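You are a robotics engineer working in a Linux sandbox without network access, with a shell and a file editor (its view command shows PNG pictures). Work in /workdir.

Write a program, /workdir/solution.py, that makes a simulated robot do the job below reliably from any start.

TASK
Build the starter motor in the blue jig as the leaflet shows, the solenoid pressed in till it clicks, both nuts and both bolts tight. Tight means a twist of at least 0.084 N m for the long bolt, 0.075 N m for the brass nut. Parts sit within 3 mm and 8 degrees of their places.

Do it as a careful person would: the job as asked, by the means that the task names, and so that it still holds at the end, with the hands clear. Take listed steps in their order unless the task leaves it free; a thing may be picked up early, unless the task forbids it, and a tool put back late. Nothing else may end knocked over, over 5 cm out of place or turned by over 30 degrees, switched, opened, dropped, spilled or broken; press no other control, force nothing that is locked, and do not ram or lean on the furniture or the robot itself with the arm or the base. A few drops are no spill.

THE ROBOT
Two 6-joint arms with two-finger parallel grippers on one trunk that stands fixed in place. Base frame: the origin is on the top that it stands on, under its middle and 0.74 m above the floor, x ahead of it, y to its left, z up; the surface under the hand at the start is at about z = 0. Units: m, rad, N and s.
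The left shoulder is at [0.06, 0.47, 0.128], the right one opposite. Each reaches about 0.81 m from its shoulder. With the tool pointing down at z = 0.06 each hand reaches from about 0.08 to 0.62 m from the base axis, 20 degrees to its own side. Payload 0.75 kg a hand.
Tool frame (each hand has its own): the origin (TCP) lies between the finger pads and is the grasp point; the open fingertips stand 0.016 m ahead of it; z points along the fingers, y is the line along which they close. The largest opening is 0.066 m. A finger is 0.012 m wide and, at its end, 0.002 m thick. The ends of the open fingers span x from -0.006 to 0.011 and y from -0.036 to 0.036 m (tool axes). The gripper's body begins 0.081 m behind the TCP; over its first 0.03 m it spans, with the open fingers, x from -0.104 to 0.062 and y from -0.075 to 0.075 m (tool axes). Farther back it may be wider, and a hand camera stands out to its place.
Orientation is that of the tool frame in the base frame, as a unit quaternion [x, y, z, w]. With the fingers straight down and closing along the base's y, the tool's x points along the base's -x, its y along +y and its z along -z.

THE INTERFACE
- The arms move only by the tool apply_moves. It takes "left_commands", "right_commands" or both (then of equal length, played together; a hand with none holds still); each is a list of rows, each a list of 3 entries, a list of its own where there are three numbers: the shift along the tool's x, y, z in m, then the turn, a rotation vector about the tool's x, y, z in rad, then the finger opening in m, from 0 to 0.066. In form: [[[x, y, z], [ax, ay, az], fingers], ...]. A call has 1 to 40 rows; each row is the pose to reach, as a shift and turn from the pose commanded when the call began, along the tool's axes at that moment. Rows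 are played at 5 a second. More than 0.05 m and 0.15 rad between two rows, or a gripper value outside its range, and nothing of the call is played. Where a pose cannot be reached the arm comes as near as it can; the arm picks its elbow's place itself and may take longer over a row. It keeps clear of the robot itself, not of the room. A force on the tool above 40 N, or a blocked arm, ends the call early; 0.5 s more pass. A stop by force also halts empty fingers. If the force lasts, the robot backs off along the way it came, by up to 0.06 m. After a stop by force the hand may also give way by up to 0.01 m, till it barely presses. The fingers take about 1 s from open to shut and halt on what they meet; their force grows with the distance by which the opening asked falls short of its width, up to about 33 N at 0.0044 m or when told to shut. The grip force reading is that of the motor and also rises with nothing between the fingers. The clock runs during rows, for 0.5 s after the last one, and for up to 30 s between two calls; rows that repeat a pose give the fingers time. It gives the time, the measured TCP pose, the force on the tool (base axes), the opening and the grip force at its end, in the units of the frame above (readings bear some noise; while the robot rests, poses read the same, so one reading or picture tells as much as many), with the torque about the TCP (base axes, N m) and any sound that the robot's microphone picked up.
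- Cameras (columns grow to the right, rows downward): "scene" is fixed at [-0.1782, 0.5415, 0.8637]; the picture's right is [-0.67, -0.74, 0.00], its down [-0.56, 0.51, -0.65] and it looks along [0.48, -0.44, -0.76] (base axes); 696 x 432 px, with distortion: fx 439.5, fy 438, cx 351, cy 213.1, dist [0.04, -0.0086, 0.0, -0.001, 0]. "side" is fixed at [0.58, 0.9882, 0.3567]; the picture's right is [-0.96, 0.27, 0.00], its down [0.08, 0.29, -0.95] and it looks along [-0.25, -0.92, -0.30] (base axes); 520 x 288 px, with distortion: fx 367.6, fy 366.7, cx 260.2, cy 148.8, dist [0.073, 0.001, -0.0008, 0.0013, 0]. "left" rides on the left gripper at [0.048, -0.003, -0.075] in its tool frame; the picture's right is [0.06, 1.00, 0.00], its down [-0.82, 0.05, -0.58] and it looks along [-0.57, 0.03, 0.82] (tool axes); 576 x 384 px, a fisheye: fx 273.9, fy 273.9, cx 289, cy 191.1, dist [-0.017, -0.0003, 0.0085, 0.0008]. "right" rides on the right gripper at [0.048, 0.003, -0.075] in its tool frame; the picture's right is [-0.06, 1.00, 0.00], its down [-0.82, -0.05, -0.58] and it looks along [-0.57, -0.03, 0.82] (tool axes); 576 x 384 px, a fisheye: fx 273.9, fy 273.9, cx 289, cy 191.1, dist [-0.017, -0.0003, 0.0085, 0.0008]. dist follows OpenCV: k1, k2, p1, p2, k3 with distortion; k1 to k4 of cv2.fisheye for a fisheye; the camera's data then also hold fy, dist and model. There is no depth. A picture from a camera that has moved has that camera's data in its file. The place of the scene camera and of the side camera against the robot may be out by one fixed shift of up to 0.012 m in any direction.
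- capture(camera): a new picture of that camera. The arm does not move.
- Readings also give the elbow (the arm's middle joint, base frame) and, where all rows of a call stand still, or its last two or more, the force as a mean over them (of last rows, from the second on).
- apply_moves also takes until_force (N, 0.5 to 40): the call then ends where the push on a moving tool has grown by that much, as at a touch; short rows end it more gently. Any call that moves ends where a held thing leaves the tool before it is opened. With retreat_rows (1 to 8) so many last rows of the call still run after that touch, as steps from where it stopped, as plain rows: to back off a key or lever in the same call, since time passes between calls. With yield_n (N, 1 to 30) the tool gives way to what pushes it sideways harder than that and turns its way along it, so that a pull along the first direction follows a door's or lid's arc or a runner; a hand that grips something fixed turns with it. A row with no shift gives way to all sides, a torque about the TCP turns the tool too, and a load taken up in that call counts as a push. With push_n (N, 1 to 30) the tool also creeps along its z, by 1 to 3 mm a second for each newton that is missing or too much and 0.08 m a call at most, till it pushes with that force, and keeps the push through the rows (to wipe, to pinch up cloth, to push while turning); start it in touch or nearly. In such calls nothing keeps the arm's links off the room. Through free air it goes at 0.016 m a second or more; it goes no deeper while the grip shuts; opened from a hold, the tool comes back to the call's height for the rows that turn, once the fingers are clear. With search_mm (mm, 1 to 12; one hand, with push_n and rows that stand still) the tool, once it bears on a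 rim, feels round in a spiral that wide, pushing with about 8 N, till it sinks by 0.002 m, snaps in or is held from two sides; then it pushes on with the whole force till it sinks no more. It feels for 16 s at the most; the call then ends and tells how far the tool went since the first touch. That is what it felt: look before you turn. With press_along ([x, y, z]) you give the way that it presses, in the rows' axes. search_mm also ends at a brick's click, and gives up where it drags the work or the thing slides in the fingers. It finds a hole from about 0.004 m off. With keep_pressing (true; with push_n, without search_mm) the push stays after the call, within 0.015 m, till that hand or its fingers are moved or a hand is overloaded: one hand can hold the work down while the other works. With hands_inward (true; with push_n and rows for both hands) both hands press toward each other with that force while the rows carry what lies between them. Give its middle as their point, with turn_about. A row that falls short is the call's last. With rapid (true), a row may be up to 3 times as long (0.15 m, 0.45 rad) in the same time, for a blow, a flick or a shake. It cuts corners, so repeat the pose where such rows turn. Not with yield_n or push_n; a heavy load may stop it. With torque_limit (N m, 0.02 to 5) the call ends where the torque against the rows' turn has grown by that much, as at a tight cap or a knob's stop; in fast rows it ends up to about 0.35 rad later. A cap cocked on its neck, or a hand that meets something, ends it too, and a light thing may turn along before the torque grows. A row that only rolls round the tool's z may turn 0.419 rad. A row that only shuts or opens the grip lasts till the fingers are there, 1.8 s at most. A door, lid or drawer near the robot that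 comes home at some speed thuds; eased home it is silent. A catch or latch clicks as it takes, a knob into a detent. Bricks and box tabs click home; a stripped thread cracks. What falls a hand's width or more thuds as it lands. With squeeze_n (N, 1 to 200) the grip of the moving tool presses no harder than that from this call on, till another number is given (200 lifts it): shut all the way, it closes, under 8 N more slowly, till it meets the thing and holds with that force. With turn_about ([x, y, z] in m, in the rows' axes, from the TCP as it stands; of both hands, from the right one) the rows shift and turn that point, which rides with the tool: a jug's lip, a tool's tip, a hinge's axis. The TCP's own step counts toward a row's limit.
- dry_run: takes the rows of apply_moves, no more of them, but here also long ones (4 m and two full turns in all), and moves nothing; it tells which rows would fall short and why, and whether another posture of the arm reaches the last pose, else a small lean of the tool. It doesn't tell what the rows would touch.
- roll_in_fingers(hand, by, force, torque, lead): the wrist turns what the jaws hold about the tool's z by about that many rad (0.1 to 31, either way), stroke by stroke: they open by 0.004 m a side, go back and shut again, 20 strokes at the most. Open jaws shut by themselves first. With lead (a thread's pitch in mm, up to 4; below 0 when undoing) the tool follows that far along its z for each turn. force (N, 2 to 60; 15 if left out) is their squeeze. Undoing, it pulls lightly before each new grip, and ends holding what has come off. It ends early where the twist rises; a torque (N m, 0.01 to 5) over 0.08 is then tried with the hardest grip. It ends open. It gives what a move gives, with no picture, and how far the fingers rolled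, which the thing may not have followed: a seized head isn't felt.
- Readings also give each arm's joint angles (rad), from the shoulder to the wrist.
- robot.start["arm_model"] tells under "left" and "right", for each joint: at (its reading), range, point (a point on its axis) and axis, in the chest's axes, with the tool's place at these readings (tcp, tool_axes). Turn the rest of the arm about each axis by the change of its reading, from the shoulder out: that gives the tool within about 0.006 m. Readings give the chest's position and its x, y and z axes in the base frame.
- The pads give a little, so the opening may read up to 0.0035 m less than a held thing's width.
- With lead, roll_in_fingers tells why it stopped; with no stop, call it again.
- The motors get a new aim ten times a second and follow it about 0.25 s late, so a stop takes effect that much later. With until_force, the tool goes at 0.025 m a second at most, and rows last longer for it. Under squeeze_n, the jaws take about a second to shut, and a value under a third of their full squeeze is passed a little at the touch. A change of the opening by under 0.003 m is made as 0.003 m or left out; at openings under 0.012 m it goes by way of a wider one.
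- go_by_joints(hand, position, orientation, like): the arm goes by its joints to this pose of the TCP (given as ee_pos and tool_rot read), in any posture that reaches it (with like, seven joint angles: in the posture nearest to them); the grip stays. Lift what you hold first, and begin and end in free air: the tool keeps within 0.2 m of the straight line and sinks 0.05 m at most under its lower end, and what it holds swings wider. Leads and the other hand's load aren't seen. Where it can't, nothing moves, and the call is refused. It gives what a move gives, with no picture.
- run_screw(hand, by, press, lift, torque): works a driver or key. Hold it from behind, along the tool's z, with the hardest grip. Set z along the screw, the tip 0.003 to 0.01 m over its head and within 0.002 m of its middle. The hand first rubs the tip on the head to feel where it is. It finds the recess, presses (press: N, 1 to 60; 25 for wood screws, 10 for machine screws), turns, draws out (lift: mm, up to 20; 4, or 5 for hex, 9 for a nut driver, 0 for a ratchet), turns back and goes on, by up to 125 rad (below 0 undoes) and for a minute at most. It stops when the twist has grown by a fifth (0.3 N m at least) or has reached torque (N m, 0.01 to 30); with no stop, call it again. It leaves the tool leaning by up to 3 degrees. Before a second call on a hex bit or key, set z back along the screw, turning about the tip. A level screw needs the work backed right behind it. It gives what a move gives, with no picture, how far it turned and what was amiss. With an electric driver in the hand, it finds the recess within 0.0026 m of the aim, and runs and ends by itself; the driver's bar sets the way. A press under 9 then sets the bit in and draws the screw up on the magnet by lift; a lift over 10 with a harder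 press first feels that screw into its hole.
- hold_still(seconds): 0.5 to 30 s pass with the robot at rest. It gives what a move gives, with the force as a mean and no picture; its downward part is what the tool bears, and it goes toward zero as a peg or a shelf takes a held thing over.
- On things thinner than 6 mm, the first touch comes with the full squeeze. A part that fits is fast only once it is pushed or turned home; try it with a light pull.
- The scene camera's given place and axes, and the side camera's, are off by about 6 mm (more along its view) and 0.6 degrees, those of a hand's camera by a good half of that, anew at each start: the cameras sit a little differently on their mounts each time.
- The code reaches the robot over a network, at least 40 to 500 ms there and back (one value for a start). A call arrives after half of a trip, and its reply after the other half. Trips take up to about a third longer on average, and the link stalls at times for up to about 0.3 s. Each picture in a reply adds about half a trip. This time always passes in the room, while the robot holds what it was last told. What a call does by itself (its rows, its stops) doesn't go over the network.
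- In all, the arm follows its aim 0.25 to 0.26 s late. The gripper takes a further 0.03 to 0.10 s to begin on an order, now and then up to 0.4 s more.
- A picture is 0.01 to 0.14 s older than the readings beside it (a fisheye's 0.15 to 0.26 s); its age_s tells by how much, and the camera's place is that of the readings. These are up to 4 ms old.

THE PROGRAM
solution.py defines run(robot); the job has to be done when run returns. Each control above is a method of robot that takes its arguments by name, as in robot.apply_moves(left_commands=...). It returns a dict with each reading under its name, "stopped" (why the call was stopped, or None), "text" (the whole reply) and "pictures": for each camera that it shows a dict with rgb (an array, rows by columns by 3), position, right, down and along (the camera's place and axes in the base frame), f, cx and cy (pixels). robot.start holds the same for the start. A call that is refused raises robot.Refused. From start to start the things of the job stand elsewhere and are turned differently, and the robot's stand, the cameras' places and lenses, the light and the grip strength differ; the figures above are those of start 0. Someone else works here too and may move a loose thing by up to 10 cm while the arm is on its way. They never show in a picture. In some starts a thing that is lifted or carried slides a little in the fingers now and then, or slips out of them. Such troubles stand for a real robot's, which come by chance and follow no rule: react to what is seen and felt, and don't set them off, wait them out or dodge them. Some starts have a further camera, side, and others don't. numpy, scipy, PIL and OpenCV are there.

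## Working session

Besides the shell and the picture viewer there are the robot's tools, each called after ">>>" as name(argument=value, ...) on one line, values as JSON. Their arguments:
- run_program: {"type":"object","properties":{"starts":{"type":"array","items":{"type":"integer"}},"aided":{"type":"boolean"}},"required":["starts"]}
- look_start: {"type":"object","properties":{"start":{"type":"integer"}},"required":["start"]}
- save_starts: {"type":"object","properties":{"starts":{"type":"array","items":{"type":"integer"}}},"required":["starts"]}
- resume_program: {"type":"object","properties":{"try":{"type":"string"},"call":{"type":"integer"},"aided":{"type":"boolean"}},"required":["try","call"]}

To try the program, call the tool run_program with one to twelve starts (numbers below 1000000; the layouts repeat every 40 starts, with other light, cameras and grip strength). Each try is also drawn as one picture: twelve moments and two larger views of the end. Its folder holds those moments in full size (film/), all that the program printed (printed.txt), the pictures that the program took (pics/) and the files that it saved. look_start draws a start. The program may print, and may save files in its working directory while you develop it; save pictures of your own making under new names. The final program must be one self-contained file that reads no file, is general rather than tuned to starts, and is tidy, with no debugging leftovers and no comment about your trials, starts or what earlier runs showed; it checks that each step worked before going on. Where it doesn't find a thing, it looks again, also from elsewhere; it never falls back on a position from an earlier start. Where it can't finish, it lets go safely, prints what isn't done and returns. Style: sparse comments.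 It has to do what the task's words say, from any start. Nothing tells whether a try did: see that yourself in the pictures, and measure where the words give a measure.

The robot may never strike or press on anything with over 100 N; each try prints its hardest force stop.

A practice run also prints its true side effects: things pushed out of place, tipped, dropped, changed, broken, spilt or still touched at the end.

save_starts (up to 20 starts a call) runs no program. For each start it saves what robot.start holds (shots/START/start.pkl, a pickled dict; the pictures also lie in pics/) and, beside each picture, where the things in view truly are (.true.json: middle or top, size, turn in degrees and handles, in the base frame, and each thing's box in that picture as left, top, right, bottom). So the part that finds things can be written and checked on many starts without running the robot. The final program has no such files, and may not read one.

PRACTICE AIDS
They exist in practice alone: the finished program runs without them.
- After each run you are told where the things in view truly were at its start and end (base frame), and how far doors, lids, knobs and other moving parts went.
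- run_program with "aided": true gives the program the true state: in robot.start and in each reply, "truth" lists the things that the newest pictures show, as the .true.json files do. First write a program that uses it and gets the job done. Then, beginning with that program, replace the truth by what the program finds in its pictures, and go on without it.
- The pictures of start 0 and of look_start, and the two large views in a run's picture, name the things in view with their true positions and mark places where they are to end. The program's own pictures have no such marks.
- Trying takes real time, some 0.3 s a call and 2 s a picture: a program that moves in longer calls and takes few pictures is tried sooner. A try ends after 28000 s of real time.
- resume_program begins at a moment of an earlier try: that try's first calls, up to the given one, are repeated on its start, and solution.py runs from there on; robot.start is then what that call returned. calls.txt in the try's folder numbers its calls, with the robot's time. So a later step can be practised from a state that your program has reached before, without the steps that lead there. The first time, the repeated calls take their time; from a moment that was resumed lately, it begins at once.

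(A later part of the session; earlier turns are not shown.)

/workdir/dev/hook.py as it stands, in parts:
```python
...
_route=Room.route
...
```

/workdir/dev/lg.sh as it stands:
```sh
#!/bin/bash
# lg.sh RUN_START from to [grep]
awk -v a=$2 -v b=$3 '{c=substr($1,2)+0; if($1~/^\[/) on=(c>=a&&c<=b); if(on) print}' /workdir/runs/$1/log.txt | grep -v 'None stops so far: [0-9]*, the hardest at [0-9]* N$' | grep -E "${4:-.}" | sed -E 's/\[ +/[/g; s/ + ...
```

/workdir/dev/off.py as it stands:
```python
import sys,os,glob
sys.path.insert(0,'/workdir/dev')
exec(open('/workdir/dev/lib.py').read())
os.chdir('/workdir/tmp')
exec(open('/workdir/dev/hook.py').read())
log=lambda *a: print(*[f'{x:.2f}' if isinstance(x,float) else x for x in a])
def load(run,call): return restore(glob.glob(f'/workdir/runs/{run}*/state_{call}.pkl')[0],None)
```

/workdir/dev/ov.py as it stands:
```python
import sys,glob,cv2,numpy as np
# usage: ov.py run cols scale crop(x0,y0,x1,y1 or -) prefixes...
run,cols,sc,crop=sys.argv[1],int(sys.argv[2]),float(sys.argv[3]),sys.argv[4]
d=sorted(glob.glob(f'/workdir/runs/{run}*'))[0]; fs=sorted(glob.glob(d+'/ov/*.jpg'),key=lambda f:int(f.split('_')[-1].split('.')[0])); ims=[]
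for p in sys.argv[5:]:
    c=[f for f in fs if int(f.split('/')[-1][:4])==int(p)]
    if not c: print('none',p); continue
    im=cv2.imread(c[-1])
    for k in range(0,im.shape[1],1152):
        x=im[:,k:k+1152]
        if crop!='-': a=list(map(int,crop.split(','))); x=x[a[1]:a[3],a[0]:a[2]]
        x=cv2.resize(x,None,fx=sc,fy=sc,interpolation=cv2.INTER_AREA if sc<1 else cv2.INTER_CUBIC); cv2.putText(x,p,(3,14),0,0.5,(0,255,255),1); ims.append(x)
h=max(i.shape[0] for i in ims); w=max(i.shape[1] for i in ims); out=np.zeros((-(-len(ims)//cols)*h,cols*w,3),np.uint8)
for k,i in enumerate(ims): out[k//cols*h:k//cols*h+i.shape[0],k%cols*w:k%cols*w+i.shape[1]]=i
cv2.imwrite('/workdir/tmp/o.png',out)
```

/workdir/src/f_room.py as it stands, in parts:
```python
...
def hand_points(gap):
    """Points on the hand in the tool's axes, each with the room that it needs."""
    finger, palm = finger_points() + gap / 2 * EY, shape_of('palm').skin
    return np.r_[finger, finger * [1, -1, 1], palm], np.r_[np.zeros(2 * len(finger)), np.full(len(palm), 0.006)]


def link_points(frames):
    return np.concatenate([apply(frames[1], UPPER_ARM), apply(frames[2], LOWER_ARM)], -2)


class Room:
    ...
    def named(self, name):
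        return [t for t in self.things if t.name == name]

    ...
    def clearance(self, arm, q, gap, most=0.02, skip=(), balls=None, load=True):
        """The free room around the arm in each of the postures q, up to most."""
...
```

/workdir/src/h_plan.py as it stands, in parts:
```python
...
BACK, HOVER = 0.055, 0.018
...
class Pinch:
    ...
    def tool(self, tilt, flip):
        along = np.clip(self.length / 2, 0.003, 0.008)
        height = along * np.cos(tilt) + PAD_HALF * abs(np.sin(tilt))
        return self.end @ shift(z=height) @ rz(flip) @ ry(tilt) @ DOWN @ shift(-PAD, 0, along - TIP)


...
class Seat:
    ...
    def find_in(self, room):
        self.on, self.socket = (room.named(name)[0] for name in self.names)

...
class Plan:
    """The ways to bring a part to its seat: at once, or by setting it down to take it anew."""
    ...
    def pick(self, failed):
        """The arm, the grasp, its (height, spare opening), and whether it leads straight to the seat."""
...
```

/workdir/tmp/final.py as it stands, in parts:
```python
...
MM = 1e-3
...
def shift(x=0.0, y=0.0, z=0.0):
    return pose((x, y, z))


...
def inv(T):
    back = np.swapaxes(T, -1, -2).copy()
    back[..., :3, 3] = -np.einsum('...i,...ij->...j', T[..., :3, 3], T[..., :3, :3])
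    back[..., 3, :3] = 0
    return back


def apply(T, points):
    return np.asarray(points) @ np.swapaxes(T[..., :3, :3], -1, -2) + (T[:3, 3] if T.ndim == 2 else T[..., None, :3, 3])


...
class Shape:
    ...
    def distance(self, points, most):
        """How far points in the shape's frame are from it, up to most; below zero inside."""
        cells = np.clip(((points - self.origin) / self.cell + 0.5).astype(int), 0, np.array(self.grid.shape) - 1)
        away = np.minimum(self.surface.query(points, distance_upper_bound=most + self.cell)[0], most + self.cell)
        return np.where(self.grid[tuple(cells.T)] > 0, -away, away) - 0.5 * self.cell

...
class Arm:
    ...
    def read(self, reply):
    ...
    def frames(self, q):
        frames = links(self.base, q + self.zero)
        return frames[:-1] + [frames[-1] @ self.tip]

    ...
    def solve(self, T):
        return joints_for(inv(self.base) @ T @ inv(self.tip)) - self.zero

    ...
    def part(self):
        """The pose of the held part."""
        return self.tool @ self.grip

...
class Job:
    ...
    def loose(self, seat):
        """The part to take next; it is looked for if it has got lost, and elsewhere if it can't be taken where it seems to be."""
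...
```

```bash
cd /workdir; for s in 1002 1004 1023; do echo == $s; grep -n "TROUBLE\|CHECKPOINT\|FAILED\|force on" runs/066_start$s/log.txt | cut -c1-150 | head -50; done
```

```text
== 1002
37:[95 157s] CHECKPOINT place nose rss 354 95 real 296 wait 120 cpu 48
62:[134 238s] CHECKPOINT place pinion rss 354 134 real 371 wait 186 cpu 51
104:[198 326s] CHECKPOINT place ring rss 354 198 real 452 wait 246 cpu 65
128:[229 368s] CHECKPOINT place carrier rss 354 229 real 500 wait 289 cpu 69
163:[273 434s] CHECKPOINT place planet rss 354 273 real 576 wait 349 cpu 83
187:[303 472s] CHECKPOINT place planet rss 354 303 real 622 wait 390 cpu 88
221:[357 542s] CHECKPOINT place planet rss 354 357 real 686 wait 445 cpu 94
244:[392 591s] CHECKPOINT place bearing rss 354 392 real 727 wait 480 cpu 99
268:[424 640s] CHECKPOINT place armature rss 354 424 real 784 wait 528 cpu 106
293:[461 694s] CHECKPOINT place barrel rss 354 461 real 854 wait 589 cpu 112
306:[479 728s] TROUBLE in insert the right arm can't reach along that line
311:[480 739s]   reply apply_moves stopped in row 3 (right hand): the force on the tool passed its limit at 40 N (the readings are from after the stop
314:[482 747s] TROUBLE the barrel slipped out of the fingers
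321:[504 795s] TROUBLE the fingers missed the barrel
327:[520 855s] TROUBLE the fingers missed the barrel
333:[541 897s] TROUBLE the fingers missed the barrel
339:[556 956s] TROUBLE the fingers missed the barrel
346:[630 1072s] TROUBLE the fingers missed the barrel
352:[645 1131s] TROUBLE the fingers missed the barrel
358:[660 1165s] TROUBLE the fingers missed the barrel
364:[675 1224s] TROUBLE the fingers missed the barrel
370:[692 1259s] TROUBLE the fingers missed the barrel
376:[709 1319s] TROUBLE the fingers missed the barrel
382:[726 1380s] TROUBLE the fingers missed the barrel
383:[726 1380s] FAILED place barrel the barrel couldn't be put in its place: the fingers missed the barrel
385:[726 1380s] CHECKPOINT place plunger rss 362 726 real 1722 wait 991 cpu 517
409:[761 1428s] CHECKPOINT place solenoid rss 362 761 real 1763 wait 1025 cpu 522
420:[781 1472s]   reply apply_moves stopped in row 4 (right hand): the force on the tool passed its limit at 40 N (the readings are from after the sto
498:[910 1656s] TROUBLE in insert the right arm can't reach along that line
529:[962 1732s] TROUBLE in insert the right arm can't reach along that line
564:[1024 1818s] TROUBLE in insert the right arm can't reach along that line
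595:[1076 1894s] TROUBLE in insert the right arm can't reach along that line
626:[1129 1972s] TROUBLE in insert the right arm can't reach along that line
657:[1184 2051s] TROUBLE in insert the right arm can't reach along that line
688:[1233 2128s] TROUBLE in insert the right arm can't reach along that line
723:[1287 2208s] TROUBLE in insert the right arm can't reach along that line
786:[1422 2420s]   reply apply_moves stopped in row 3 (left hand): the force on the tool passed its limit at 40 N (the readings are from after the sto
793:[1438 2448s] FAILED place solenoid the solenoid couldn't be put in its place: it didn't stay there
== 1004
37:[95 167s] CHECKPOINT place nose rss 361 95 real 318 wait 121 cpu 54
65:[135 252s] CHECKPOINT place pinion rss 361 135 real 383 wait 181 cpu 57
99:[183 325s] CHECKPOINT place ring rss 361 183 real 461 wait 231 cpu 70
124:[223 382s] CHECKPOINT place carrier rss 361 223 real 517 wait 281 cpu 75
164:[280 463s] CHECKPOINT place planet rss 361 280 real 618 wait 364 cpu 89
191:[322 544s] CHECKPOINT place planet rss 361 322 real 709 wait 420 cpu 114
214:[354 590s] CHECKPOINT place planet rss 361 354 real 754 wait 459 cpu 119
249:[397 644s] CHECKPOINT place bearing rss 361 397 real 828 wait 524 cpu 126
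255:[410 671s] TROUBLE the fingers missed the bearing
258:[413 680s] TROUBLE the bearing isn't where it was
282:[454 741s] CHECKPOINT place armature rss 363 454 real 936 wait 617 cpu 136
307:[488 796s] CHECKPOINT place barrel rss 363 488 real 996 wait 672 cpu 141
361:[567 931s] CHECKPOINT place plunger rss 363 567 real 1134 wait 783 cpu 155
385:[601 984s] CHECKPOINT place solenoid rss 363 601 real 1174 wait 812 cpu 160
457:[709 1125s] CHECKPOINT click solenoid rss 363 709 real 1383 wait 1010 cpu 168
468:[737 1174s]   reply apply_moves stopped in row 8 (right hand): the force on the tool passed its limit at 43 N (the readings are from after the sto
471:[747 1195s] CHECKPOINT place brushes rss 363 747 real 1558 wait 1184 cpu 170
525:[849 1352s] TROUBLE no grasp was found for the brushes
528:[919 1475s] TROUBLE no grasp was found for the brushes
532:[991 1598s] TROUBLE no grasp was found for the brushes
535:[1074 1745s] TROUBLE no grasp was found for the brushes
538:[1216 1982s] TROUBLE no grasp was found for the brushes
541:[1287 2105s] TROUBLE no grasp was found for the brushes
544:[1427 2343s] TROUBLE no grasp was found for the brushes
547:[1498 2469s] TROUBLE no grasp was found for the brushes
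548:[1634 2690s] FAILED place brushes the brushes couldn't be put in its place: it wasn't found
550:[1634 2690s] CHECKPOINT place nut rss 364 1634 real 2685 wait 2145 cpu 328
553:[1637 2706s] TROUBLE the nut is turned otherwise than it seemed
591:[1716 2831s] TROUBLE no grasp was found for the nut
595:[1857 3128s] TROUBLE the nut isn't where it was
598:[1997 3407s] TROUBLE no grasp was found for the nut
== 1023
37:[95 143s] CHECKPOINT place nose rss 362 95 real 273 wait 113 cpu 49
62:[135 223s] CHECKPOINT place pinion rss 362 135 real 347 wait 174 cpu 53
99:[182 286s] CHECKPOINT place ring rss 362 182 real 415 wait 227 cpu 65
129:[224 336s] CHECKPOINT place carrier rss 362 224 real 474 wait 276 cpu 69
176:[295 429s] CHECKPOINT place planet rss 362 295 real 606 wait 384 cpu 89
203:[334 471s] CHECKPOINT place planet rss 362 334 real 656 wait 427 cpu 94
234:[381 522s] CHECKPOINT place planet rss 362 381 real 706 wait 468 cpu 100
269:[426 569s] CHECKPOINT place bearing rss 362 426 real 757 wait 511 cpu 106
292:[457 610s] CHECKPOINT place armature rss 362 457 real 820 wait 564 cpu 113
321:[497 657s] CHECKPOINT place barrel rss 362 497 real 888 wait 623 cpu 119
378:[581 750s] CHECKPOINT place plunger rss 362 581 real 1053 wait 777 cpu 127
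402:[618 794s] CHECKPOINT place solenoid rss 362 618 real 1089 wait 806 cpu 131
454:[691 881s] CHECKPOINT click solenoid rss 362 691 real 1189 wait 894 cpu 140
465:[716 921s]   reply apply_moves stopped in row 8 (right hand): the force on the tool passed its limit at 42 N (the readings are from after the stop
467:[717 923s]   reply apply_moves stopped in row 8 (right hand): the force on the tool passed its limit at 46 N (the readings are from after the stop
470:[722 934s] CHECKPOINT place brushes rss 362 722 real 1316 wait 1020 cpu 141
501:[767 988s] CHECKPOINT place nut rss 362 767 real 1376 wait 1075 cpu 145
533:[824 1055s] CHECKPOINT tighten nut rss 362 824 real 1451 wait 1144 cpu 151
557:[850 1094s] TROUBLE the fingers came off the nut
624:[927 1224s] TROUBLE the fingers came off the nut
637:[940 1241s] TROUBLE the fingers came off the nut
652:[955 1261s] TROUBLE the fingers came off the nut
674:[975 1282s] CHECKPOINT place nut rss 362 975 real 1744 wait 1422 cpu 163
698:[1014 1329s] CHECKPOINT tighten nut rss 362 1014 real 1792 wait 1464 cpu 168
717:[1036 1363s] TROUBLE the fingers came off the nut
794:[1119 1505s] CHECKPOINT place cover rss 362 1119 real 2051 wait 1717 cpu 174
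842:[1190 1583s] CHECKPOINT place bolt rss 362 1190 real 2171 wait 1829 cpu 182
848:[1202 1611s] TROUBLE the fingers missed the bolt
850:[1204 1615s] TROUBLE no free way for the left arm
853:[1207 1623s] TROUBLE the bolt is turned otherwise than it seemed
857:[1213 1635s] TROUBLE the bolt can't be reached that way
973:[1406 1890s] TROUBLE no grasp was found for the bolt
980:[1485 1999s] TROUBLE the fingers missed the bolt
982:[1491 2008s] TROUBLE no grasp was found for the bolt
985:[1554 2091s] TROUBLE no grasp was found for the bolt
988:[1617 2176s] TROUBLE no grasp was found for the bolt
991:[1686 2270s] TROUBLE no grasp was found for the bolt
994:[1749 2354s] TROUBLE no grasp was found for the bolt
995:[1749 2354s] FAILED place bolt the bolt couldn't be put in its place: no grasp was found for the bolt
1021:[1832 2489s] TROUBLE the fingers missed the solenoid
1031:[1849 2528s] TROUBLE in insert no free way for the right arm
1033:[1851 2553s] TROUBLE in insert no free way for the right arm
1037:[1852 2570s] TROUBLE the solenoid slipped out of the fingers
1041:[1935 2717s] TROUBLE the solenoid isn't where it was
```

View /workdir/runs/066_start1002/film.png

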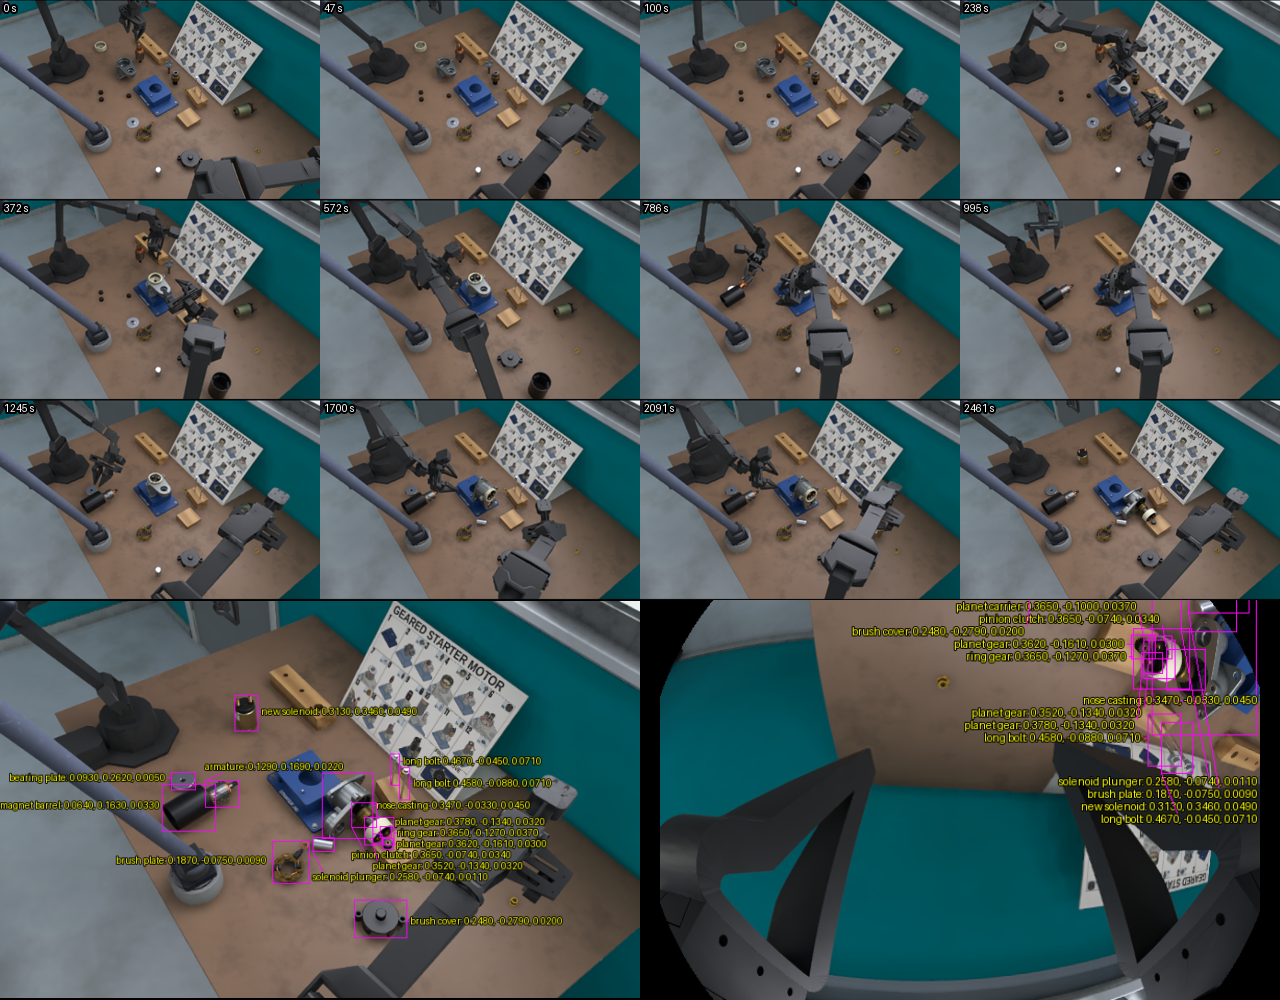

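```bash
cd /workdir; W=220 dev/lg.sh 066_start1002 455 490; echo; W=220 dev/lg.sh 066_start1004 690 760;  echo; W=220 dev/lg.sh 066_start1023 685 725
```

```text
[455 689s] lower 0.00 [0.1 0.5 0.1] [8.1 -11.6 -1.4] 27.60
[456 690s] pressed [0.1 -0. 0.1] [3.8 -6.3 -2.2] 27.50
[456 690s] down [0. -0. 0.1 -0.4 -0.2 -0.1]
[461 694s] study l[0.8 -0.3 -0.7] 0.72 r[-0.9 0.2 -1.2] 0.56 motor [0. 0.1]
[461 694s] inspect armature [-0. 0.5 0. 0.4 0.3 0.6] 0.62 0.62
[461 694s] TRUTH [('nose casting', [0.323, 0.055, 0.079], -90.0, 0), ('armature', [0.325, 0.069, 0.167], 25.0, 0)]
[461 694s] CHECKPOINT place barrel rss 354 461 real 854 wait 589 cpu 112
[461 694s] plan right [np.int64(16), np.int64(12)] True -2.19 -0.80 [0. 20.]
[464 703s] locate barrel [-0.3 -0.6 -0. ] [-0.1 0. -0.7] tool [-0.2 0. 0. -0. -0.1 0. ] 0.73
[467 706s] locate barrel [-0. -0. 0.2] [-0.1 0. -1.4] tool [0.2 0. 0.3 0. 0. -0. ] 0.70
[470 710s] at grasp [0.5 -0.6 0.5 -0.2 0.1 -0.2] [-3.6 1.6 -1.6]
[471 712s] gap 4.40 2.50 31.80 [0.2 -0.3 0.6 -0.5 -0.1 -0.5]
[473 713s] held barrel [2.3 -1.8 -1. 0.3 -1.8 1.7] 0.68 0.68 -0.00 
[473 713s] insert -2.13 [0. 6.]
[475 720s] route True 69 tilt 0.00 [-0.5 -0.4 2.5 0.8 1.2 -2. ] [1.2 0.6 0.5 -0.2 1.4 0.4] 0.08
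[479 728s] held barrel [3.7 7.7 -0.4 4.2 -2.1 -0.6] 0.68 0.68 -0.00 
[479 728s] study r[-1.3 0.2 0.1] 0.00 l[0.8 0.3 0.4] 0.66 motor [-0.1 -0.2]
[479 728s] over barrel [3.7 7.6 -0.4 4.2 -2.1 -0.7] 0.68 0.65 [('est-true', array([0.5, -0.8, 0.5]), 6, 6.4)]
[479 728s] gate [18.2 6.9 7.7] [3.4 -5.5 -1.7]
[479 728s] TROUBLE in insert the right arm can't reach along that line
[479 728s] insert -inf [0. 0.]
[479 728s] rest -2.72 [160.1 50.1 -0. 0. 0. 0. ] -0.00 1
[479 728s] route False 45 tilt 10.58 [1.2 0.6 0.5 -0.3 1.4 0.4] [1.4 0.3 1.7 -0.3 0.6 0.6] 2.15
[479 728s] route True 45 tilt 10.58 [1.2 0.6 0.5 -0.3 1.4 0.4] [1.4 0.3 1.7 -0.3 0.6 0.6] 4.29
[480 739s] reply apply_moves stopped in row 3 (right hand): the force on the tool passed its limit at 40 N (the readings are from after the stop); the commanded pose is now the measured one 
[480 739s] route True 40 tilt 0.00 [1.2 0.5 0.7 -0.4 1.4 0.5] [1.4 0.3 1.7 -0.3 0.6 0.6] 0.48
[482 747s] reply apply_moves stopped in row 16 (right hand): the held thing left the tool; the commanded pose is now the measured one heard: thud
[482 747s] TROUBLE the barrel slipped out of the fingers

[695 1109s] lower 5.50 [0.8 1. 2.3] [0. 0.3 -1.6] 51.70
[696 1110s] lower 0.00 [0.4 0.9 4.6] [1.2 -2.6 6.2] 51.70
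[697 1112s] pressed [0.4 3.2 5.1] [1.4 -3.9 8.2] 51.70
[697 1112s] caught 5.11 [-0.1 0.6]
[703 1119s] lower 0.00 [0.2 1. 3.9] [1.7 2.4 -1.2] 51.70
[704 1120s] pressed [0.5 2. 1.2] [0.3 0.3 0.1] 51.70
[704 1120s] down [-1.3 0.1 1.2 0.3 0.5 -0. ]
[709 1125s] study l[0.5 -0.2 -0.2] 0.67 r[-0.9 -0.3 0.9] 0.61 motor [-0. 0.4]
[709 1125s] inspect solenoid [0.6 0.6 0.6 -0. 0. 0.1] 0.59 0.62
[709 1125s] TRUTH [('nose casting', [0.324, 0.055, 0.079], -90.0, 0), ('new solenoid', [0.325, 0.006, 0.154], -90.0, 0)]
[709 1125s] CHECKPOINT click solenoid rss 363 709 real 1383 wait 1010 cpu 168
[712 1135s] study l[0.2 0.6 -0.1] 0.72 motor [-0.1 -0.9]
[715 1138s] study l[0. -0.1 0.1] 0.73 motor [0.1 0.1]
[717 1142s] poise -0.48 [0.1 -2.3 -2.3 -0.1 0.1 -0.1]
[719 1146s] hold [0.4 -10.9 22.9] [0.3 -0.7 -0.1 -3.3 0.4 2.9]
[722 1150s] study r[0.2 -0.2 -0.2] 0.62 motor [0.1 0.4]
[727 1156s] study r[0.1 -0.2 0.1] 0.62 motor [0.1 0.3]
[732 1164s] poise -0.48 [-0.5 -0.1 -1.9 0.1 0.2 -0.2]
[734 1168s] push 14 [-3.1 0.4 16.2] [-0.4 -2.9 -0.5 0. ]
[735 1170s] push 20 [-4.9 0. 21. ] [-0.9 -3.4 -0.6 0. ]
[736 1172s] push 24 [2.4 13. 34. ] [-1. -2.9 -0.9 0. ]
[737 1174s] reply apply_moves stopped in row 8 (right hand): the force on the tool passed its limit at 43 N (the readings are from after the stop); the commanded pose is now the measured one heard: snap
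[737 1174s] push 28 [-0.6 0.6 -0.1] [0.3 -2.1 -1.1 0. ]
[747 1195s] TRUTH [('nose casting', [0.229, -0.013, 0.05], -4.0, 101), ('new solenoid', [0.271, -0.089, 0.029], -4.0, 101)]
[747 1195s] CHECKPOINT place brushes rss 363 747 real 1558 wait 1184 cpu 170
[753 1207s] examine brushes 2 [0.5 -1.7 0.5 0.5 -0.4 0.1] 0.56 11.11
[753 1207s] plan left [np.int64(3), np.int64(4)] True -1.16 -0.20 [0. 20.]
[756 1212s] locate brushes [0.5 1. 0.1] [-0.5 0.3 -0.2] tool [0.3 -0.1 0.5 -0.1 -0.1 0.1] 0.58

[685 876s] lower 0.00 [0.2 -0.1 4.8] [-0.1 -0.7 -1.7] 52.20
[686 877s] pressed [0.5 1. 1.1] [0.4 -0.5 -0.4] 52.20
[686 877s] down [-1. -0.2 1.1 0. 0.5 0. ]
[691 881s] study l[0.5 -0.3 0.1] 0.70 r[-0.5 0.2 -0.1] 0.75 motor [-0.1 0.1]
[691 881s] inspect solenoid [-0. -0.1 0.7 -0.1 0.1 0.4] 0.66 0.67
[691 881s] TRUTH [('nose casting', [0.323, 0.055, 0.079], -90.0, 0), ('new solenoid', [0.325, 0.006, 0.154], -90.0, 0)]
[691 881s] CHECKPOINT click solenoid rss 362 691 real 1189 wait 894 cpu 140
[694 886s] study l[-0.4 -1.4 0.1] 0.70 motor [-0.4 -1.1]
[696 888s] study l[-0. 0.4 0.7] 0.69 motor [0. -0.1]
[699 892s] poise -0.48 [-1. -2.6 -2.4 -0.2 -0.1 0. ]
[701 895s] hold [0.3 -7. 26.2] [1.3 0.2 -1.2 -3.8 0.5 3. ]
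[704 903s] study r[-0.9 0.9 -0.9] 0.67 motor [-0.2 0.6]
[707 906s] study r[0. -0.3 0.4] 0.65 motor [0.1 0.3]
[711 911s] poise -0.47 [-1. -0.6 -2. 0.1 0. -0. ]
[713 915s] push 14 [-0.2 3.4 18.3] [-0.4 -2.7 -0.3 0. ]
[714 917s] push 20 [2.3 9.1 28. ] [-0.8 -2.8 -0.3 0. ]
[715 919s] push 24 [-2.8 4.4 28. ] [-1.1 -3.1 -0.2 0. ]
[716 921s] reply apply_moves stopped in row 8 (right hand): the force on the tool passed its limit at 42 N (the readings are from after the stop); the commanded pose is now the measured one 
[716 921s] push 28 [0.8 0.6 1.5] [-1.5 -2.1 0. 0. ]
[717 923s] reply apply_moves stopped in row 8 (right hand): the force on the tool passed its limit at 46 N (the readings are from after the stop); the commanded pose is now the measured one heard: snap
[717 923s] push 32 [1.1 2.4 1.9] [-1.5 -7.5 -2.5 0. ]
[722 934s] TRUTH [('nose casting', [0.323, 0.056, 0.079], -90.0, 0), ('new solenoid', [0.325, 0.006, 0.153], -89.0, 0)]
[722 934s] CHECKPOINT place brushes rss 362 722 real 1316 wait 1020 cpu 141
```

View /workdir/runs/066_start1004/film.png

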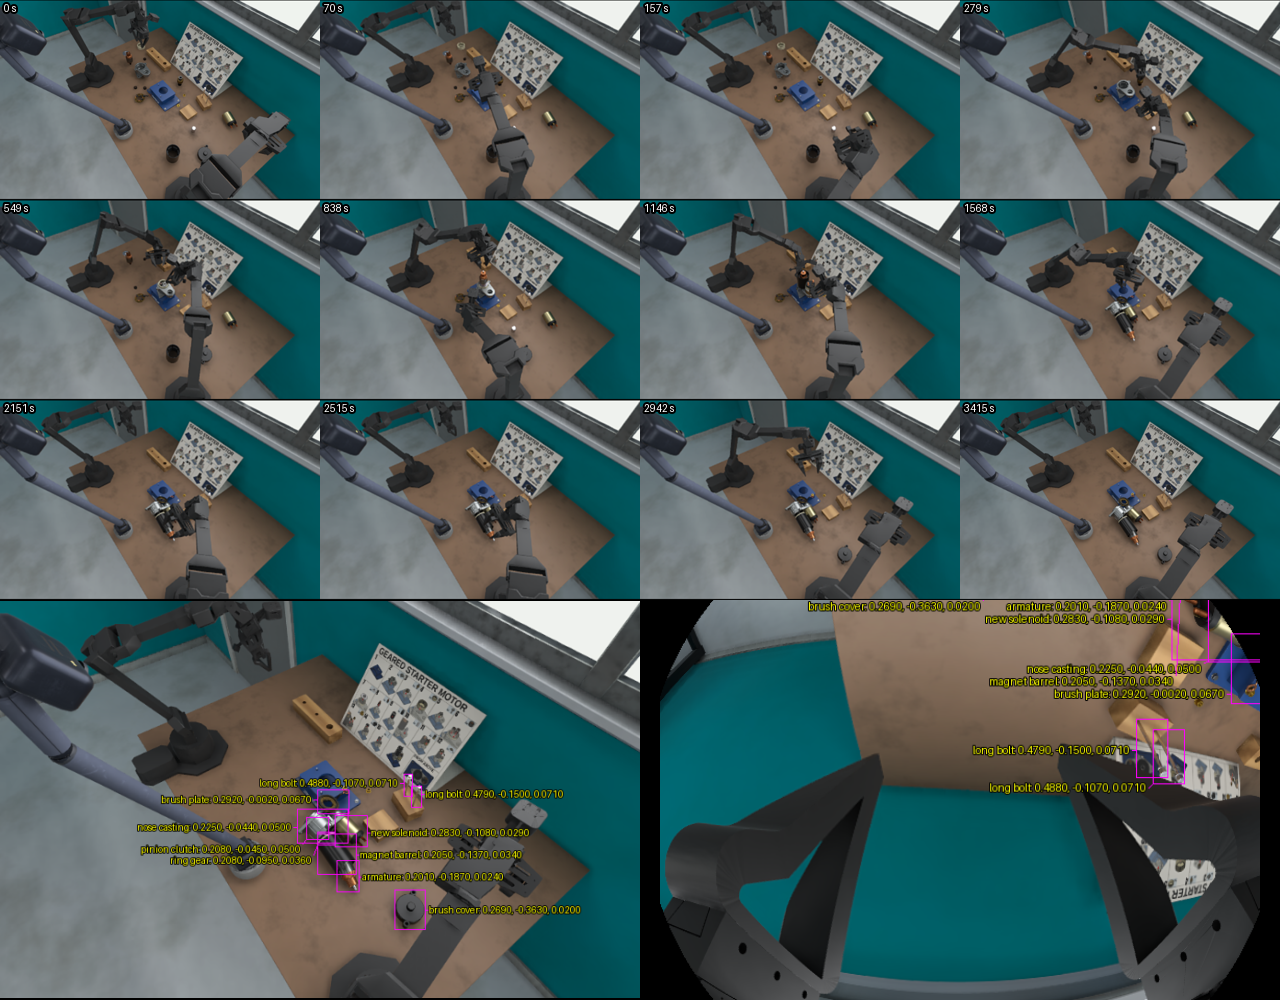

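View /workdir/runs/066_start1023/film.png

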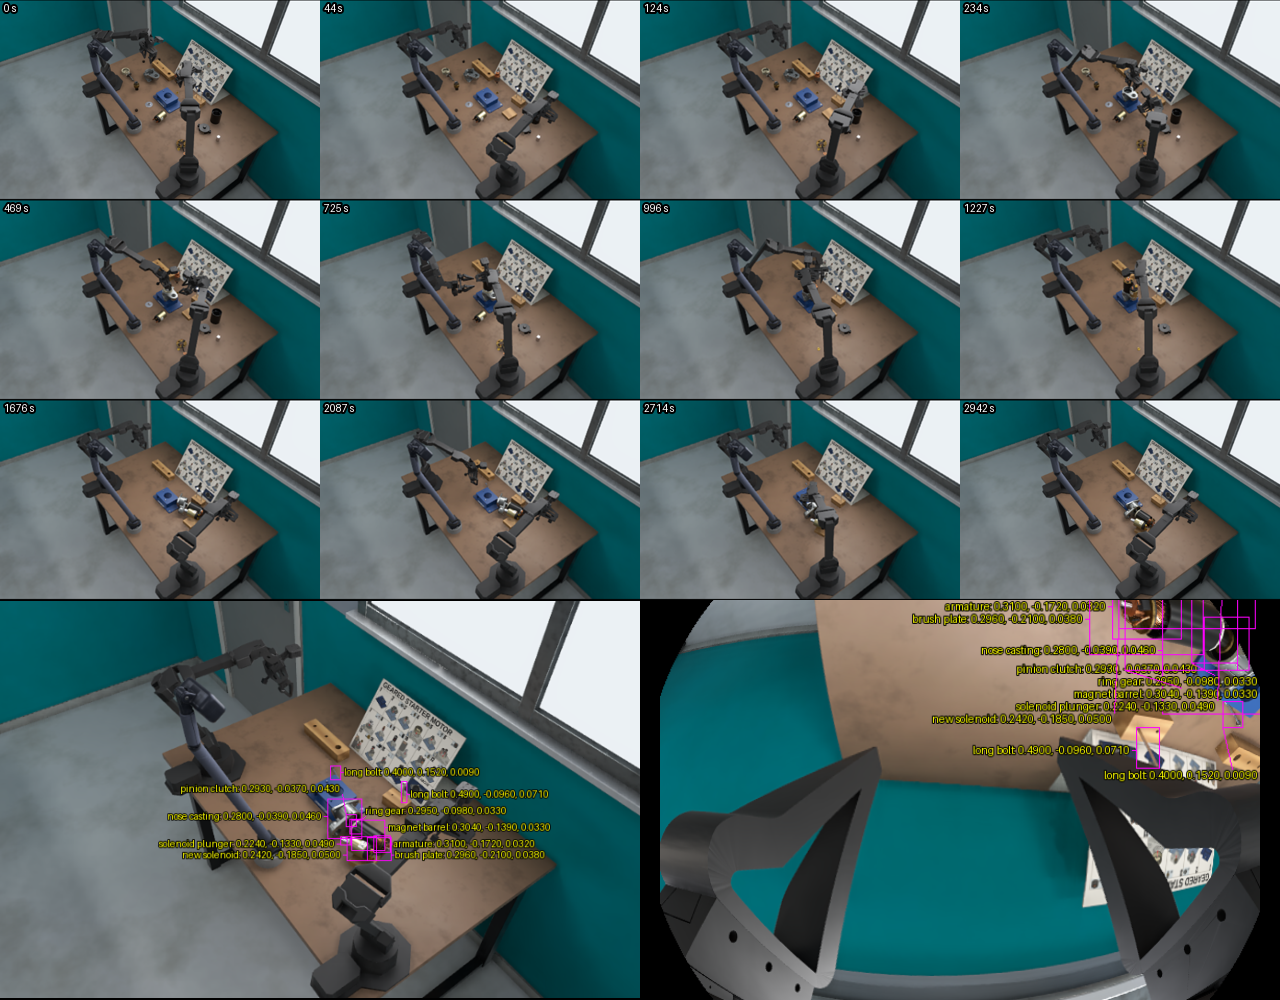

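```bash
cd /workdir; sed -n '737,748p' runs/066_start1004/calls.txt | cut -c1-420; echo; W=240 dev/lg.sh 066_start1023 1186 1260; sed -n '1191,1204p' runs/066_start1023/calls.txt | cut -c1-200; cat dev/hook.py | head -80
```

```text
737 1174.5 s apply_moves
738 1176.9 s apply_moves
739 1179.1 s apply_moves
740 1180.7 s apply_moves
741 1183.1 s apply_moves
742 1185.1 s apply_moves
743 1187.4 s apply_moves
744 1189.7 s apply_moves
745 1191.7 s apply_moves
746 1193.6 s apply_moves
747 1195.4 s apply_moves
748 1197.9 s apply_moves

[1190 1583s] study l[-0. -0.2 -1.1] 0.67 r[-0.3 2.4 0.5] 0.71 motor [-0.3 0.5]
[1190 1583s] inspect cover [0.2 1.2 1.7 -0.2 -0.6 0.5] 0.59 0.60
[1190 1583s] TRUTH [('nose casting', [0.323, 0.055, 0.079], -91.0, 0), ('brush cover', [0.325, 0.07, 0.22], -90.0, 0)]
[1190 1583s] CHECKPOINT place bolt rss 362 1190 real 2171 wait 1829 cpu 182
[1190 1583s] plan left [np.int64(4), np.int64(1)] True -1.19 -0.80 [0. 20.]
[1194 1596s] reply apply_moves None heard: pop, thud, thud
[1195 1596s] locate bolt [-1.9 3.7 0.3] [-0.3 0.1 3.5] tool [0.3 -0.1 1.6 -0. 0.2 0.1] 0.61
[1198 1602s] locate bolt [-0.9 0.8 -0. ] [0. -0.4 -0.6] tool [-0.8 0.1 0.5 0. -0.1 -0. ] 0.61
[1200 1608s] at grasp [60.3 -0.4 27.9 -0.2 6.1 0.9] [-5.7 7.4 -0.3]
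[1202 1611s] TROUBLE the fingers missed the bolt
[1202 1611s] plan left [np.int64(3), np.int64(12)] True -1.93 -1.30 [0. 20.]
[1204 1615s] TROUBLE no free way for the left arm
[1204 1615s] plan left [np.int64(13), np.int64(21)] True -2.20 -1.50 [0. 20.]
[1207 1623s] locate bolt [2. -2. 0.3] [0.4 -0.5 18.1] tool [-1.3 0.5 0.9 -0.2 -0.1 -0.1] 0.66
[1207 1623s] TROUBLE the bolt is turned otherwise than it seemed
[1207 1623s] plan left [np.int64(0), np.int64(0)] True -1.99 -1.00 [0. 20.]
[1210 1630s] locate bolt [0.2 9.3 0.4] [0.8 1.2 -10.1] tool [0.1 -0.1 2.7 -0.2 -0.3 0.3] 0.57
[1213 1635s] locate bolt [0.6 -0.9 -0.1] [-0.2 -0.4 1.3] tool [0.9 -1.9 -1.6 0.3 0.2 -0.2] 0.62
[1213 1635s] TROUBLE the bolt can't be reached that way
1191 1590.7 s apply_moves
1192 1592.0 s apply_moves
1193 1592.9 s go_by_joints
1194 1596.2 s apply_moves
1195 1596.2 s capture
1196 1598.3 s apply_moves
1197 1601.9 s apply_moves
1198 1602.0 s capture
1199 1604.8 s apply_moves
1200 1608.4 s apply_moves
1201 1609.2 s apply_moves
1202 1611.2 s apply_moves
1203 1612.3 s apply_moves
1204 1614.7 s apply_moves


# ---- dev hooks
import pickle, time, os, sys, io, traceback
np.set_printoptions(precision=1, suppress=True, linewidth=170)
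import collections
NAMES=collections.defaultdict(str,{'nose casting':'nose','pinion clutch':'pinion','ring gear':'ring','planet carrier':'carrier','planet gear':'planet','bearing plate':'bearing','armature':'armature','magnet barrel':'barrel','solenoid plunger':'plunger','brush plate':'brushes','brush cover':'cover','new solenoid':'solenoid','long bolt':'bolt','brass nut':'nut','square block':'pad','bolt block':'stand'})
class Dev: calls=0; t0=time.time(); simt=0; truth=[]; n=0; wait=0; log=None; pics=True; met=set(); all={}
def log(*a):
    if Dev.log is None: Dev.log=open('log.txt','a')
    print(f'[{Dev.calls} {Dev.simt:.0f}s]',*[f'{x:.2f}' if isinstance(x,float) else x for x in a],file=Dev.log,flush=True)
def tw(T): x=untwist(T); return np.r_[x[:3]/MM,x[3:]/DEG]
class Proxy:
    def __init__(s,r): s._r=r; s.start=r.start; s.Refused=r.Refused; Dev.truth=r.start.get('truth',[])
    def __getattr__(s,n):
        f=getattr(s._r,n)
        def g(**k):
            if Dev.simt>globals().get('MAXTIME',1e9)+150 and not getattr(Dev,'halted',0): Dev.halted=1; raise Halt()
            t=time.time(); r=f(**k); Dev.wait+=time.time()-t; Dev.calls+=1; Dev.simt=r.get('time',Dev.simt)
            if r.get('truth'):
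                Dev.truth=r['truth']
                for t in Dev.truth:
                    Dev.all[t['name'],tuple(t['centre'])]=t
                    if t['name'] not in Dev.met: Dev.met.add(t['name']); open('met.txt','a').write(str(t)+'\n')
            odd=[l for l in r['text'].split('\n') if ('short' in l or not l.startswith(('left_','right_','time','chest','left ','right '))) and l.strip() and 'stops so far' not in l and not l.startswith('stopped')]
            if r['stopped'] or (odd and n!='capture'): log('  reply',n,r['stopped'],' | '.join(odd)[:400])
            return r
        return g
class Pk(pickle.Pickler):
    def persistent_id(s,o):
        if isinstance(o,Proxy): return 'robot'
        if isinstance(o,Shape): return next(n[5:] for n in list(globals()) if n.startswith('make_') and n[5:] in Dev.shapes and shape_of(n[5:]) is o)
        if isinstance(o,type) and o.__name__ in globals() and globals()[o.__name__] is o and o.__module__==Arm.__module__: return 'class:'+o.__name__
Dev.shapes={n[5:] for n in list(globals()) if n.startswith('make_') and n!='make_way'}
def checkpoint(obj,tag):
    with open(f'state_{Dev.calls}.pkl','wb') as f: Pk(f).dump((obj,Dev.calls))
    log('CHECKPOINT',tag,Dev.calls,f'real {time.time()-Dev.t0:.0f} wait {Dev.wait:.0f} cpu {time.process_time():.0f}')
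def restore(path,robot):
    u=pickle.Unpickler(open(path,'rb')); 
    class U(pickle.Unpickler):
        def persistent_load(s,k): return robot if k=='robot' else globals()[k[6:]] if k.startswith('class:') else shape_of(k)
    obj,Dev.calls=U(open(path,'rb')).load()
    if isinstance(obj,tuple): return obj
    for a in obj.room.arms: a.__dict__.setdefault('pressing',False); a.__dict__.setdefault('ease',9.2)
    obj.__dict__.setdefault('clicked',None); obj.room.posts[obj.room.posts[:,3]==0.19,3]=0.175
    if not hasattr(obj.room,'sounds'):
        obj.room.sounds=[] if any(a=='click' for a,_ in obj.todo) else ['snap']
        for a in obj.room.arms: a.sounds=obj.room.sounds
        obj.catch=next((x for a,x in obj.todo if a=='click'),obj.clicked)
    for t in obj.room.things: t.__dict__.setdefault('tries',0); t.__dict__.setdefault('misses',[])
    for _,x in obj.todo: x.__dict__.setdefault('screwing',None); x.__dict__.setdefault('catches',0); y=next(y for y in seats() if y.name==x.name); x.gates,x.slop,x.ways=y.gates,y.slop,y.ways
    return obj
def overlay(sights,tag):
    pics={}
    for s in sights: pics.setdefault(id(s.picture),[]).append(s)
    Dev.n+=1; out=[]
    for ss in pics.values():
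        pic=ss[0].picture; im=cv2.resize((255*(pic.rgb/255.)**0.75).astype(np.uint8),None,fx=2,fy=2,interpolation=cv2.INTER_CUBIC)
        for s in ss:
            if len(s.k)<1: continue
            uv=((pic.pixels(apply(s.relative(),s.shape.points[s.k]))+0.25)*2).round().astype(int); uv=uv[((uv>=0)&(uv<pic.size*2-1)).all(1)]
            c=(255,0,0) if any(isinstance(l,Guess) for l in s.place) else (0,255,0)
            im[uv[:,1],uv[:,0]]=c; im[uv[:,1],uv[:,0]+1]=c; im[uv[:,1]+1,uv[:,0]]=c
        out.append(im[:768,:1152])
    if out: os.makedirs('ov',exist_ok=True); cv2.imwrite(f'ov/{Dev.calls:04d}_{Dev.n}{tag}.jpg',np.hstack(out)[:,:,::-1],[1,88])
_fit=fit
def fit(sights,guesses,*a,**k):
    _fit(sights,guesses,*a,**k)
    if Dev.pics: overlay(sights,'')
_learn=Room.learn
def learn(self,views):
    _learn(self,views); r=np.array([tw(inv(v.arm.frames(v.q)[-1])@v.tool.T) for v in views]); log('learn',len(views),np.sqrt((r**2).mean(0)),'trunk',tw(twist(self.errors[36:]))[[0,1,5]])
Room.learn=learn
def truepose(t):
    sh=shape_of(NAMES[t['name']]); R=rz(t['yaw']*DEG)
    if t['name']=='brush plate': R=R@turn(-t['tilt']*DEG*np.cross(EZ,unit((*EYE,0))))
    return pose(t['centre'])@R@pose(-sh.middle)

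_route=Room.route
def route(self,arm,goal,level,*a):
```

```bash
cd /workdir; grep -n "route\|study r" runs/066_start1023/log.txt | sed -n '/\[118/,/\[120/p' | head; cat > tmp/t1.py <<'EOF'
import sys; sys.argv=['x']
exec(open('/workdir/dev/off.py').read())
job=load('066_start1023',1190); room=job.room
L,R=room.arms
print('L',L.q,L.adrift,'R',R.q,R.adrift)
print(L.tool[:3,3],R.tool[:3,3])
for t in room.things: print(t.name,t.middle/MM,t.seated,t.covered,t.lost)
EOF
python3 tmp/t1.py; ls runs/066_start1023/pics | grep "^11[89]\|^120"; ls runs/066_start1023/film; ls runs/066_start1023/ov | grep "^11[89]\|^120"
```

```text
L [-0.9 -0.4  1.9 -0.1  1.   0.2] True R [ 1.2  0.3  1.2 -0.4  1.  -2.6] False
[0.3 0.2 0.3] [0.3 0.  0.3]
jig [326.6  65.1  31.2] False False False
leaflet [630.6  65.4 135.1] False False False
rack [485.4 341.7  21. ] False False False
pad [ 369.6 -124.6   11.5] False False False
stand [493.5 -75.9  20.9] False False False
nose [327.7  54.7  77.6] True False False
pinion [329.6  69.4  57.8] True True False
ring [330.   69.4 110.2] True True False
carrier [329.7  69.   80. ] True True False
planet [328.1  84.4 112.7] True True False
planet [344.5  63.  111.9] True True False
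planet [317.6  59.9 111.7] True True False
bearing [330.3  69.6 125.2] True True False
armature [330.1  69.2 165.9] True True False
barrel [330.   69.4 154.8] True False False
plunger [328.5   5.2 105.7] True True False
solenoid [328.8   5.7 152.7] True False False
brushes [329.8  48.9 200.5] True False False
nut [313.    4.  187.9] True False False
nut [345.    3.9 190.1] True False False
cover [330.1  69.5 219.2] True False False
bolt [489.2 -53.7  70.9] False False False
bolt [495.6 -97.2  70.9] False False False
1182_right.json
1182_right.png
1184_right.json
1184_right.png
1187_right.json
1187_right.png
1189_right.json
1189_right.png
118_left.json
118_left.png
1196_right.json
1196_right.png
1201_right.json
1201_right.png
1202_left.json
1202_left.png
1207_right.json
1207_right.png
1208_left.json
1208_left.png
120_left.json
120_left.png
00_0s.png
01_44s.png
02_124s.png
03_234s.png
04_469s.png
05_725s.png
06_996s.png
07_1227s.png
08_1676s.png
09_2087s.png
10_2714s.png
11_2942s.png
1190_310.jpg
1190_311.jpg
1195_312.jpg
1198_313.jpg
1207_314.jpg
```

```bash
cd /workdir; cat > tmp/t1.py <<'EOF'
import sys; sys.argv=['x']
exec(open('/workdir/dev/off.py').read())
np.set_printoptions(precision=2)
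job=load('066_start1023',1190); room=job.room
L,R=room.arms
seat=job.todo[0][1]; seat.find_in(room); th=job.loose(seat)
plan=Plan(room,th,seat); arm,k,way,direct=plan.pick([])
grasp=plan.part.tools[k]; before=arm.solve(th.T@grasp@shift(z=-BACK)); print(arm.name,k,before, 'at grasp', arm.solve(th.T@grasp))
R.q=np.array([-0.2*R.side,-0.45,1.9,0,1.3,0]); L.gap=L.opening=0.03
path=_route(room,L,before,False)
for q in list(path[::3])+[before,arm.solve(th.T@grasp@shift(z=-0.028)),arm.solve(th.T@grasp)]:
    fr=L.frames(q); cov=room.named('cover')[0]
    hp=apply(fr[-1],hand_points(0.03)[0]); lp=link_points(fr)
    d=lambda p:np.min([t.shape.distance(apply(inv(t.T),p),0.15) for t in room.things if t.seated and not t.covered],0)
    print(q,'tool',fr[-1][:3,3]/MM,'wrist',fr[3][:3,3]/MM,'free',room.clearance(L,q,0.03,0.05)[0]/MM,'hand',d(hp).min()/MM,(apply(inv(fr[-1]),hp[d(hp).argmin()])/MM).round(),'link',d(lp).min()/MM)
EOF
python3 tmp/t1.py; grep -n "def make_palm" -A14 src/c_models.py; python3 dev/ov.py 066_start1023 2 0.6 - 1190 1195 1198
```

```text
plan left [np.int64(4), np.int64(1)] True -1.19 -0.80 [ 0. 20.]
left (np.int64(4), np.int64(1)) [-0.88  0.53  1.09 -0.04  0.82  0.11] at grasp [-0.88  0.7   0.93 -0.04  0.8   0.11]
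[-0.94 -0.36  1.91 -0.07  1.01  0.22] tool [265.88 174.52 274.37] wrist [210.   269.84 438.43] free 50.0 hand 83.15012059229137 [-6. 15. 18.] link 150.2
[-0.91 -0.29  1.82 -0.05  0.99  0.22] tool [292.7  159.13 283.62] wrist [229.17 255.15 444.46] free 50.0 hand 66.6767117112933 [ -6. -18.  18.] link 150.2
[-0.89 -0.21  1.73 -0.04  0.97  0.22] tool [320.36 144.85 291.25] wrist [249.24 241.21 448.68] free 50.0 hand 56.79827104205776 [  8. -18.  18.] link 150.2
[-0.86 -0.13  1.64 -0.02  0.95  0.23] tool [348.74 131.81 297.27] wrist [270.09 228.15 451.08] free 50.0 hand 54.96398453716623 [  8. -18.  18.] link 150.2
[-0.84 -0.06  1.56 -0.    0.93  0.23] tool [377.7  120.15 301.65] wrist [291.61 216.11 451.68] free 50.0 hand 59.81503093001364 [  8. -18.  18.] link 150.2
[-0.81  0.02  1.47  0.01  0.91  0.23] tool [407.06 109.98 304.42] wrist [313.66 205.21 450.47] free 50.0 hand 65.89091790086223 [  8. -18.  18.] link 150.2
[-0.79  0.1   1.38  0.03  0.89  0.23] tool [436.68 101.39 305.59] wrist [336.09 195.57 447.49] free 50.0 hand 78.9409643790253 [  8. -18.  18.] link 150.2
[-0.79  0.15  1.34  0.03  0.88  0.23] tool [448.88  90.09 298.92] wrist [347.73 184.62 440.18] free 50.0 hand 79.119796322371 [ 12. -27.  -8.] link 150.2
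[-0.81  0.24  1.28  0.01  0.86  0.2 ] tool [454.67  63.92 277.4 ] wrist [358.97 160.65 420.97] free 50.0 hand 62.918339348469814 [ 15. -34. -22.] link 150.2
[-0.83  0.33  1.22 -0.    0.85  0.17] tool [458.7   38.34 253.89] wrist [368.48 137.01 399.67] free 44.72201484696223 hand 46.71623595690839 [ 25. -38. -44.] link 150.2
[-0.85  0.41  1.17 -0.02  0.84  0.15] tool [460.92  13.55 228.48] wrist [376.2  113.9  376.39] free 18.826388900581005 hand 24.826370474520495 [ 56. -13. -69.] link 148.34857561948147
[-0.87  0.5   1.11 -0.04  0.82  0.12] tool [461.28 -10.24 201.28] wrist [382.06  91.54 351.25] free 3.1027640175869866 hand 9.102768881808995 [ 61. -13. -94.] link 122.15111547410072
[-0.88  0.53  1.09 -0.04  0.82  0.11] tool [460.99 -17.92 191.84] wrist [383.59  84.29 342.47] free 2.440237856151059 hand 8.440245318179953 [ 61. -13. -94.] link 113.71348996911952
[-0.88  0.61  1.02 -0.04  0.81  0.11] tool [471.68 -31.98 171.43] wrist [394.28  70.22 322.06] free 19.618078968258015 hand 25.61806807068819 [ 61. -13. -94.] link 95.83963843079054
[-0.88  0.7   0.93 -0.04  0.8   0.11] tool [482.76 -46.58 150.25] wrist [405.37  55.63 300.88] free 8.537336130069091 hand 35.40957680088842 [  30.  -16. -154.] link 76.75248581173145
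143:def make_palm():
144-    return Shape([block(DARK, -24, 24, -78, 78, -112, -80), block(DARK, -30, 30, -32, 32, -260, -112),
145-                  block(DARK, 24, 64, -14, 14, -100, -66), block(DARK, -106, -30, -42, 42, -150, -104)], 12, 4)
146-
147-
148-def make_rack():
149-    return Shape([block(WOOD, -30, 30, -115, 115, 0, 42),
150-                  *[tube(CUT, r, 4, 42, at=(0, y)) for y, r in ((-78, 13), (0, 7), (78, 7))]], 4, 2)
151-
152-
153-def make_pad():
154-    return Shape([block(WOOD, -37.7, 37.7, -37.7, 37.7, 0, 23)], 3, 2)
155-
156-
157-def make_stand():
```

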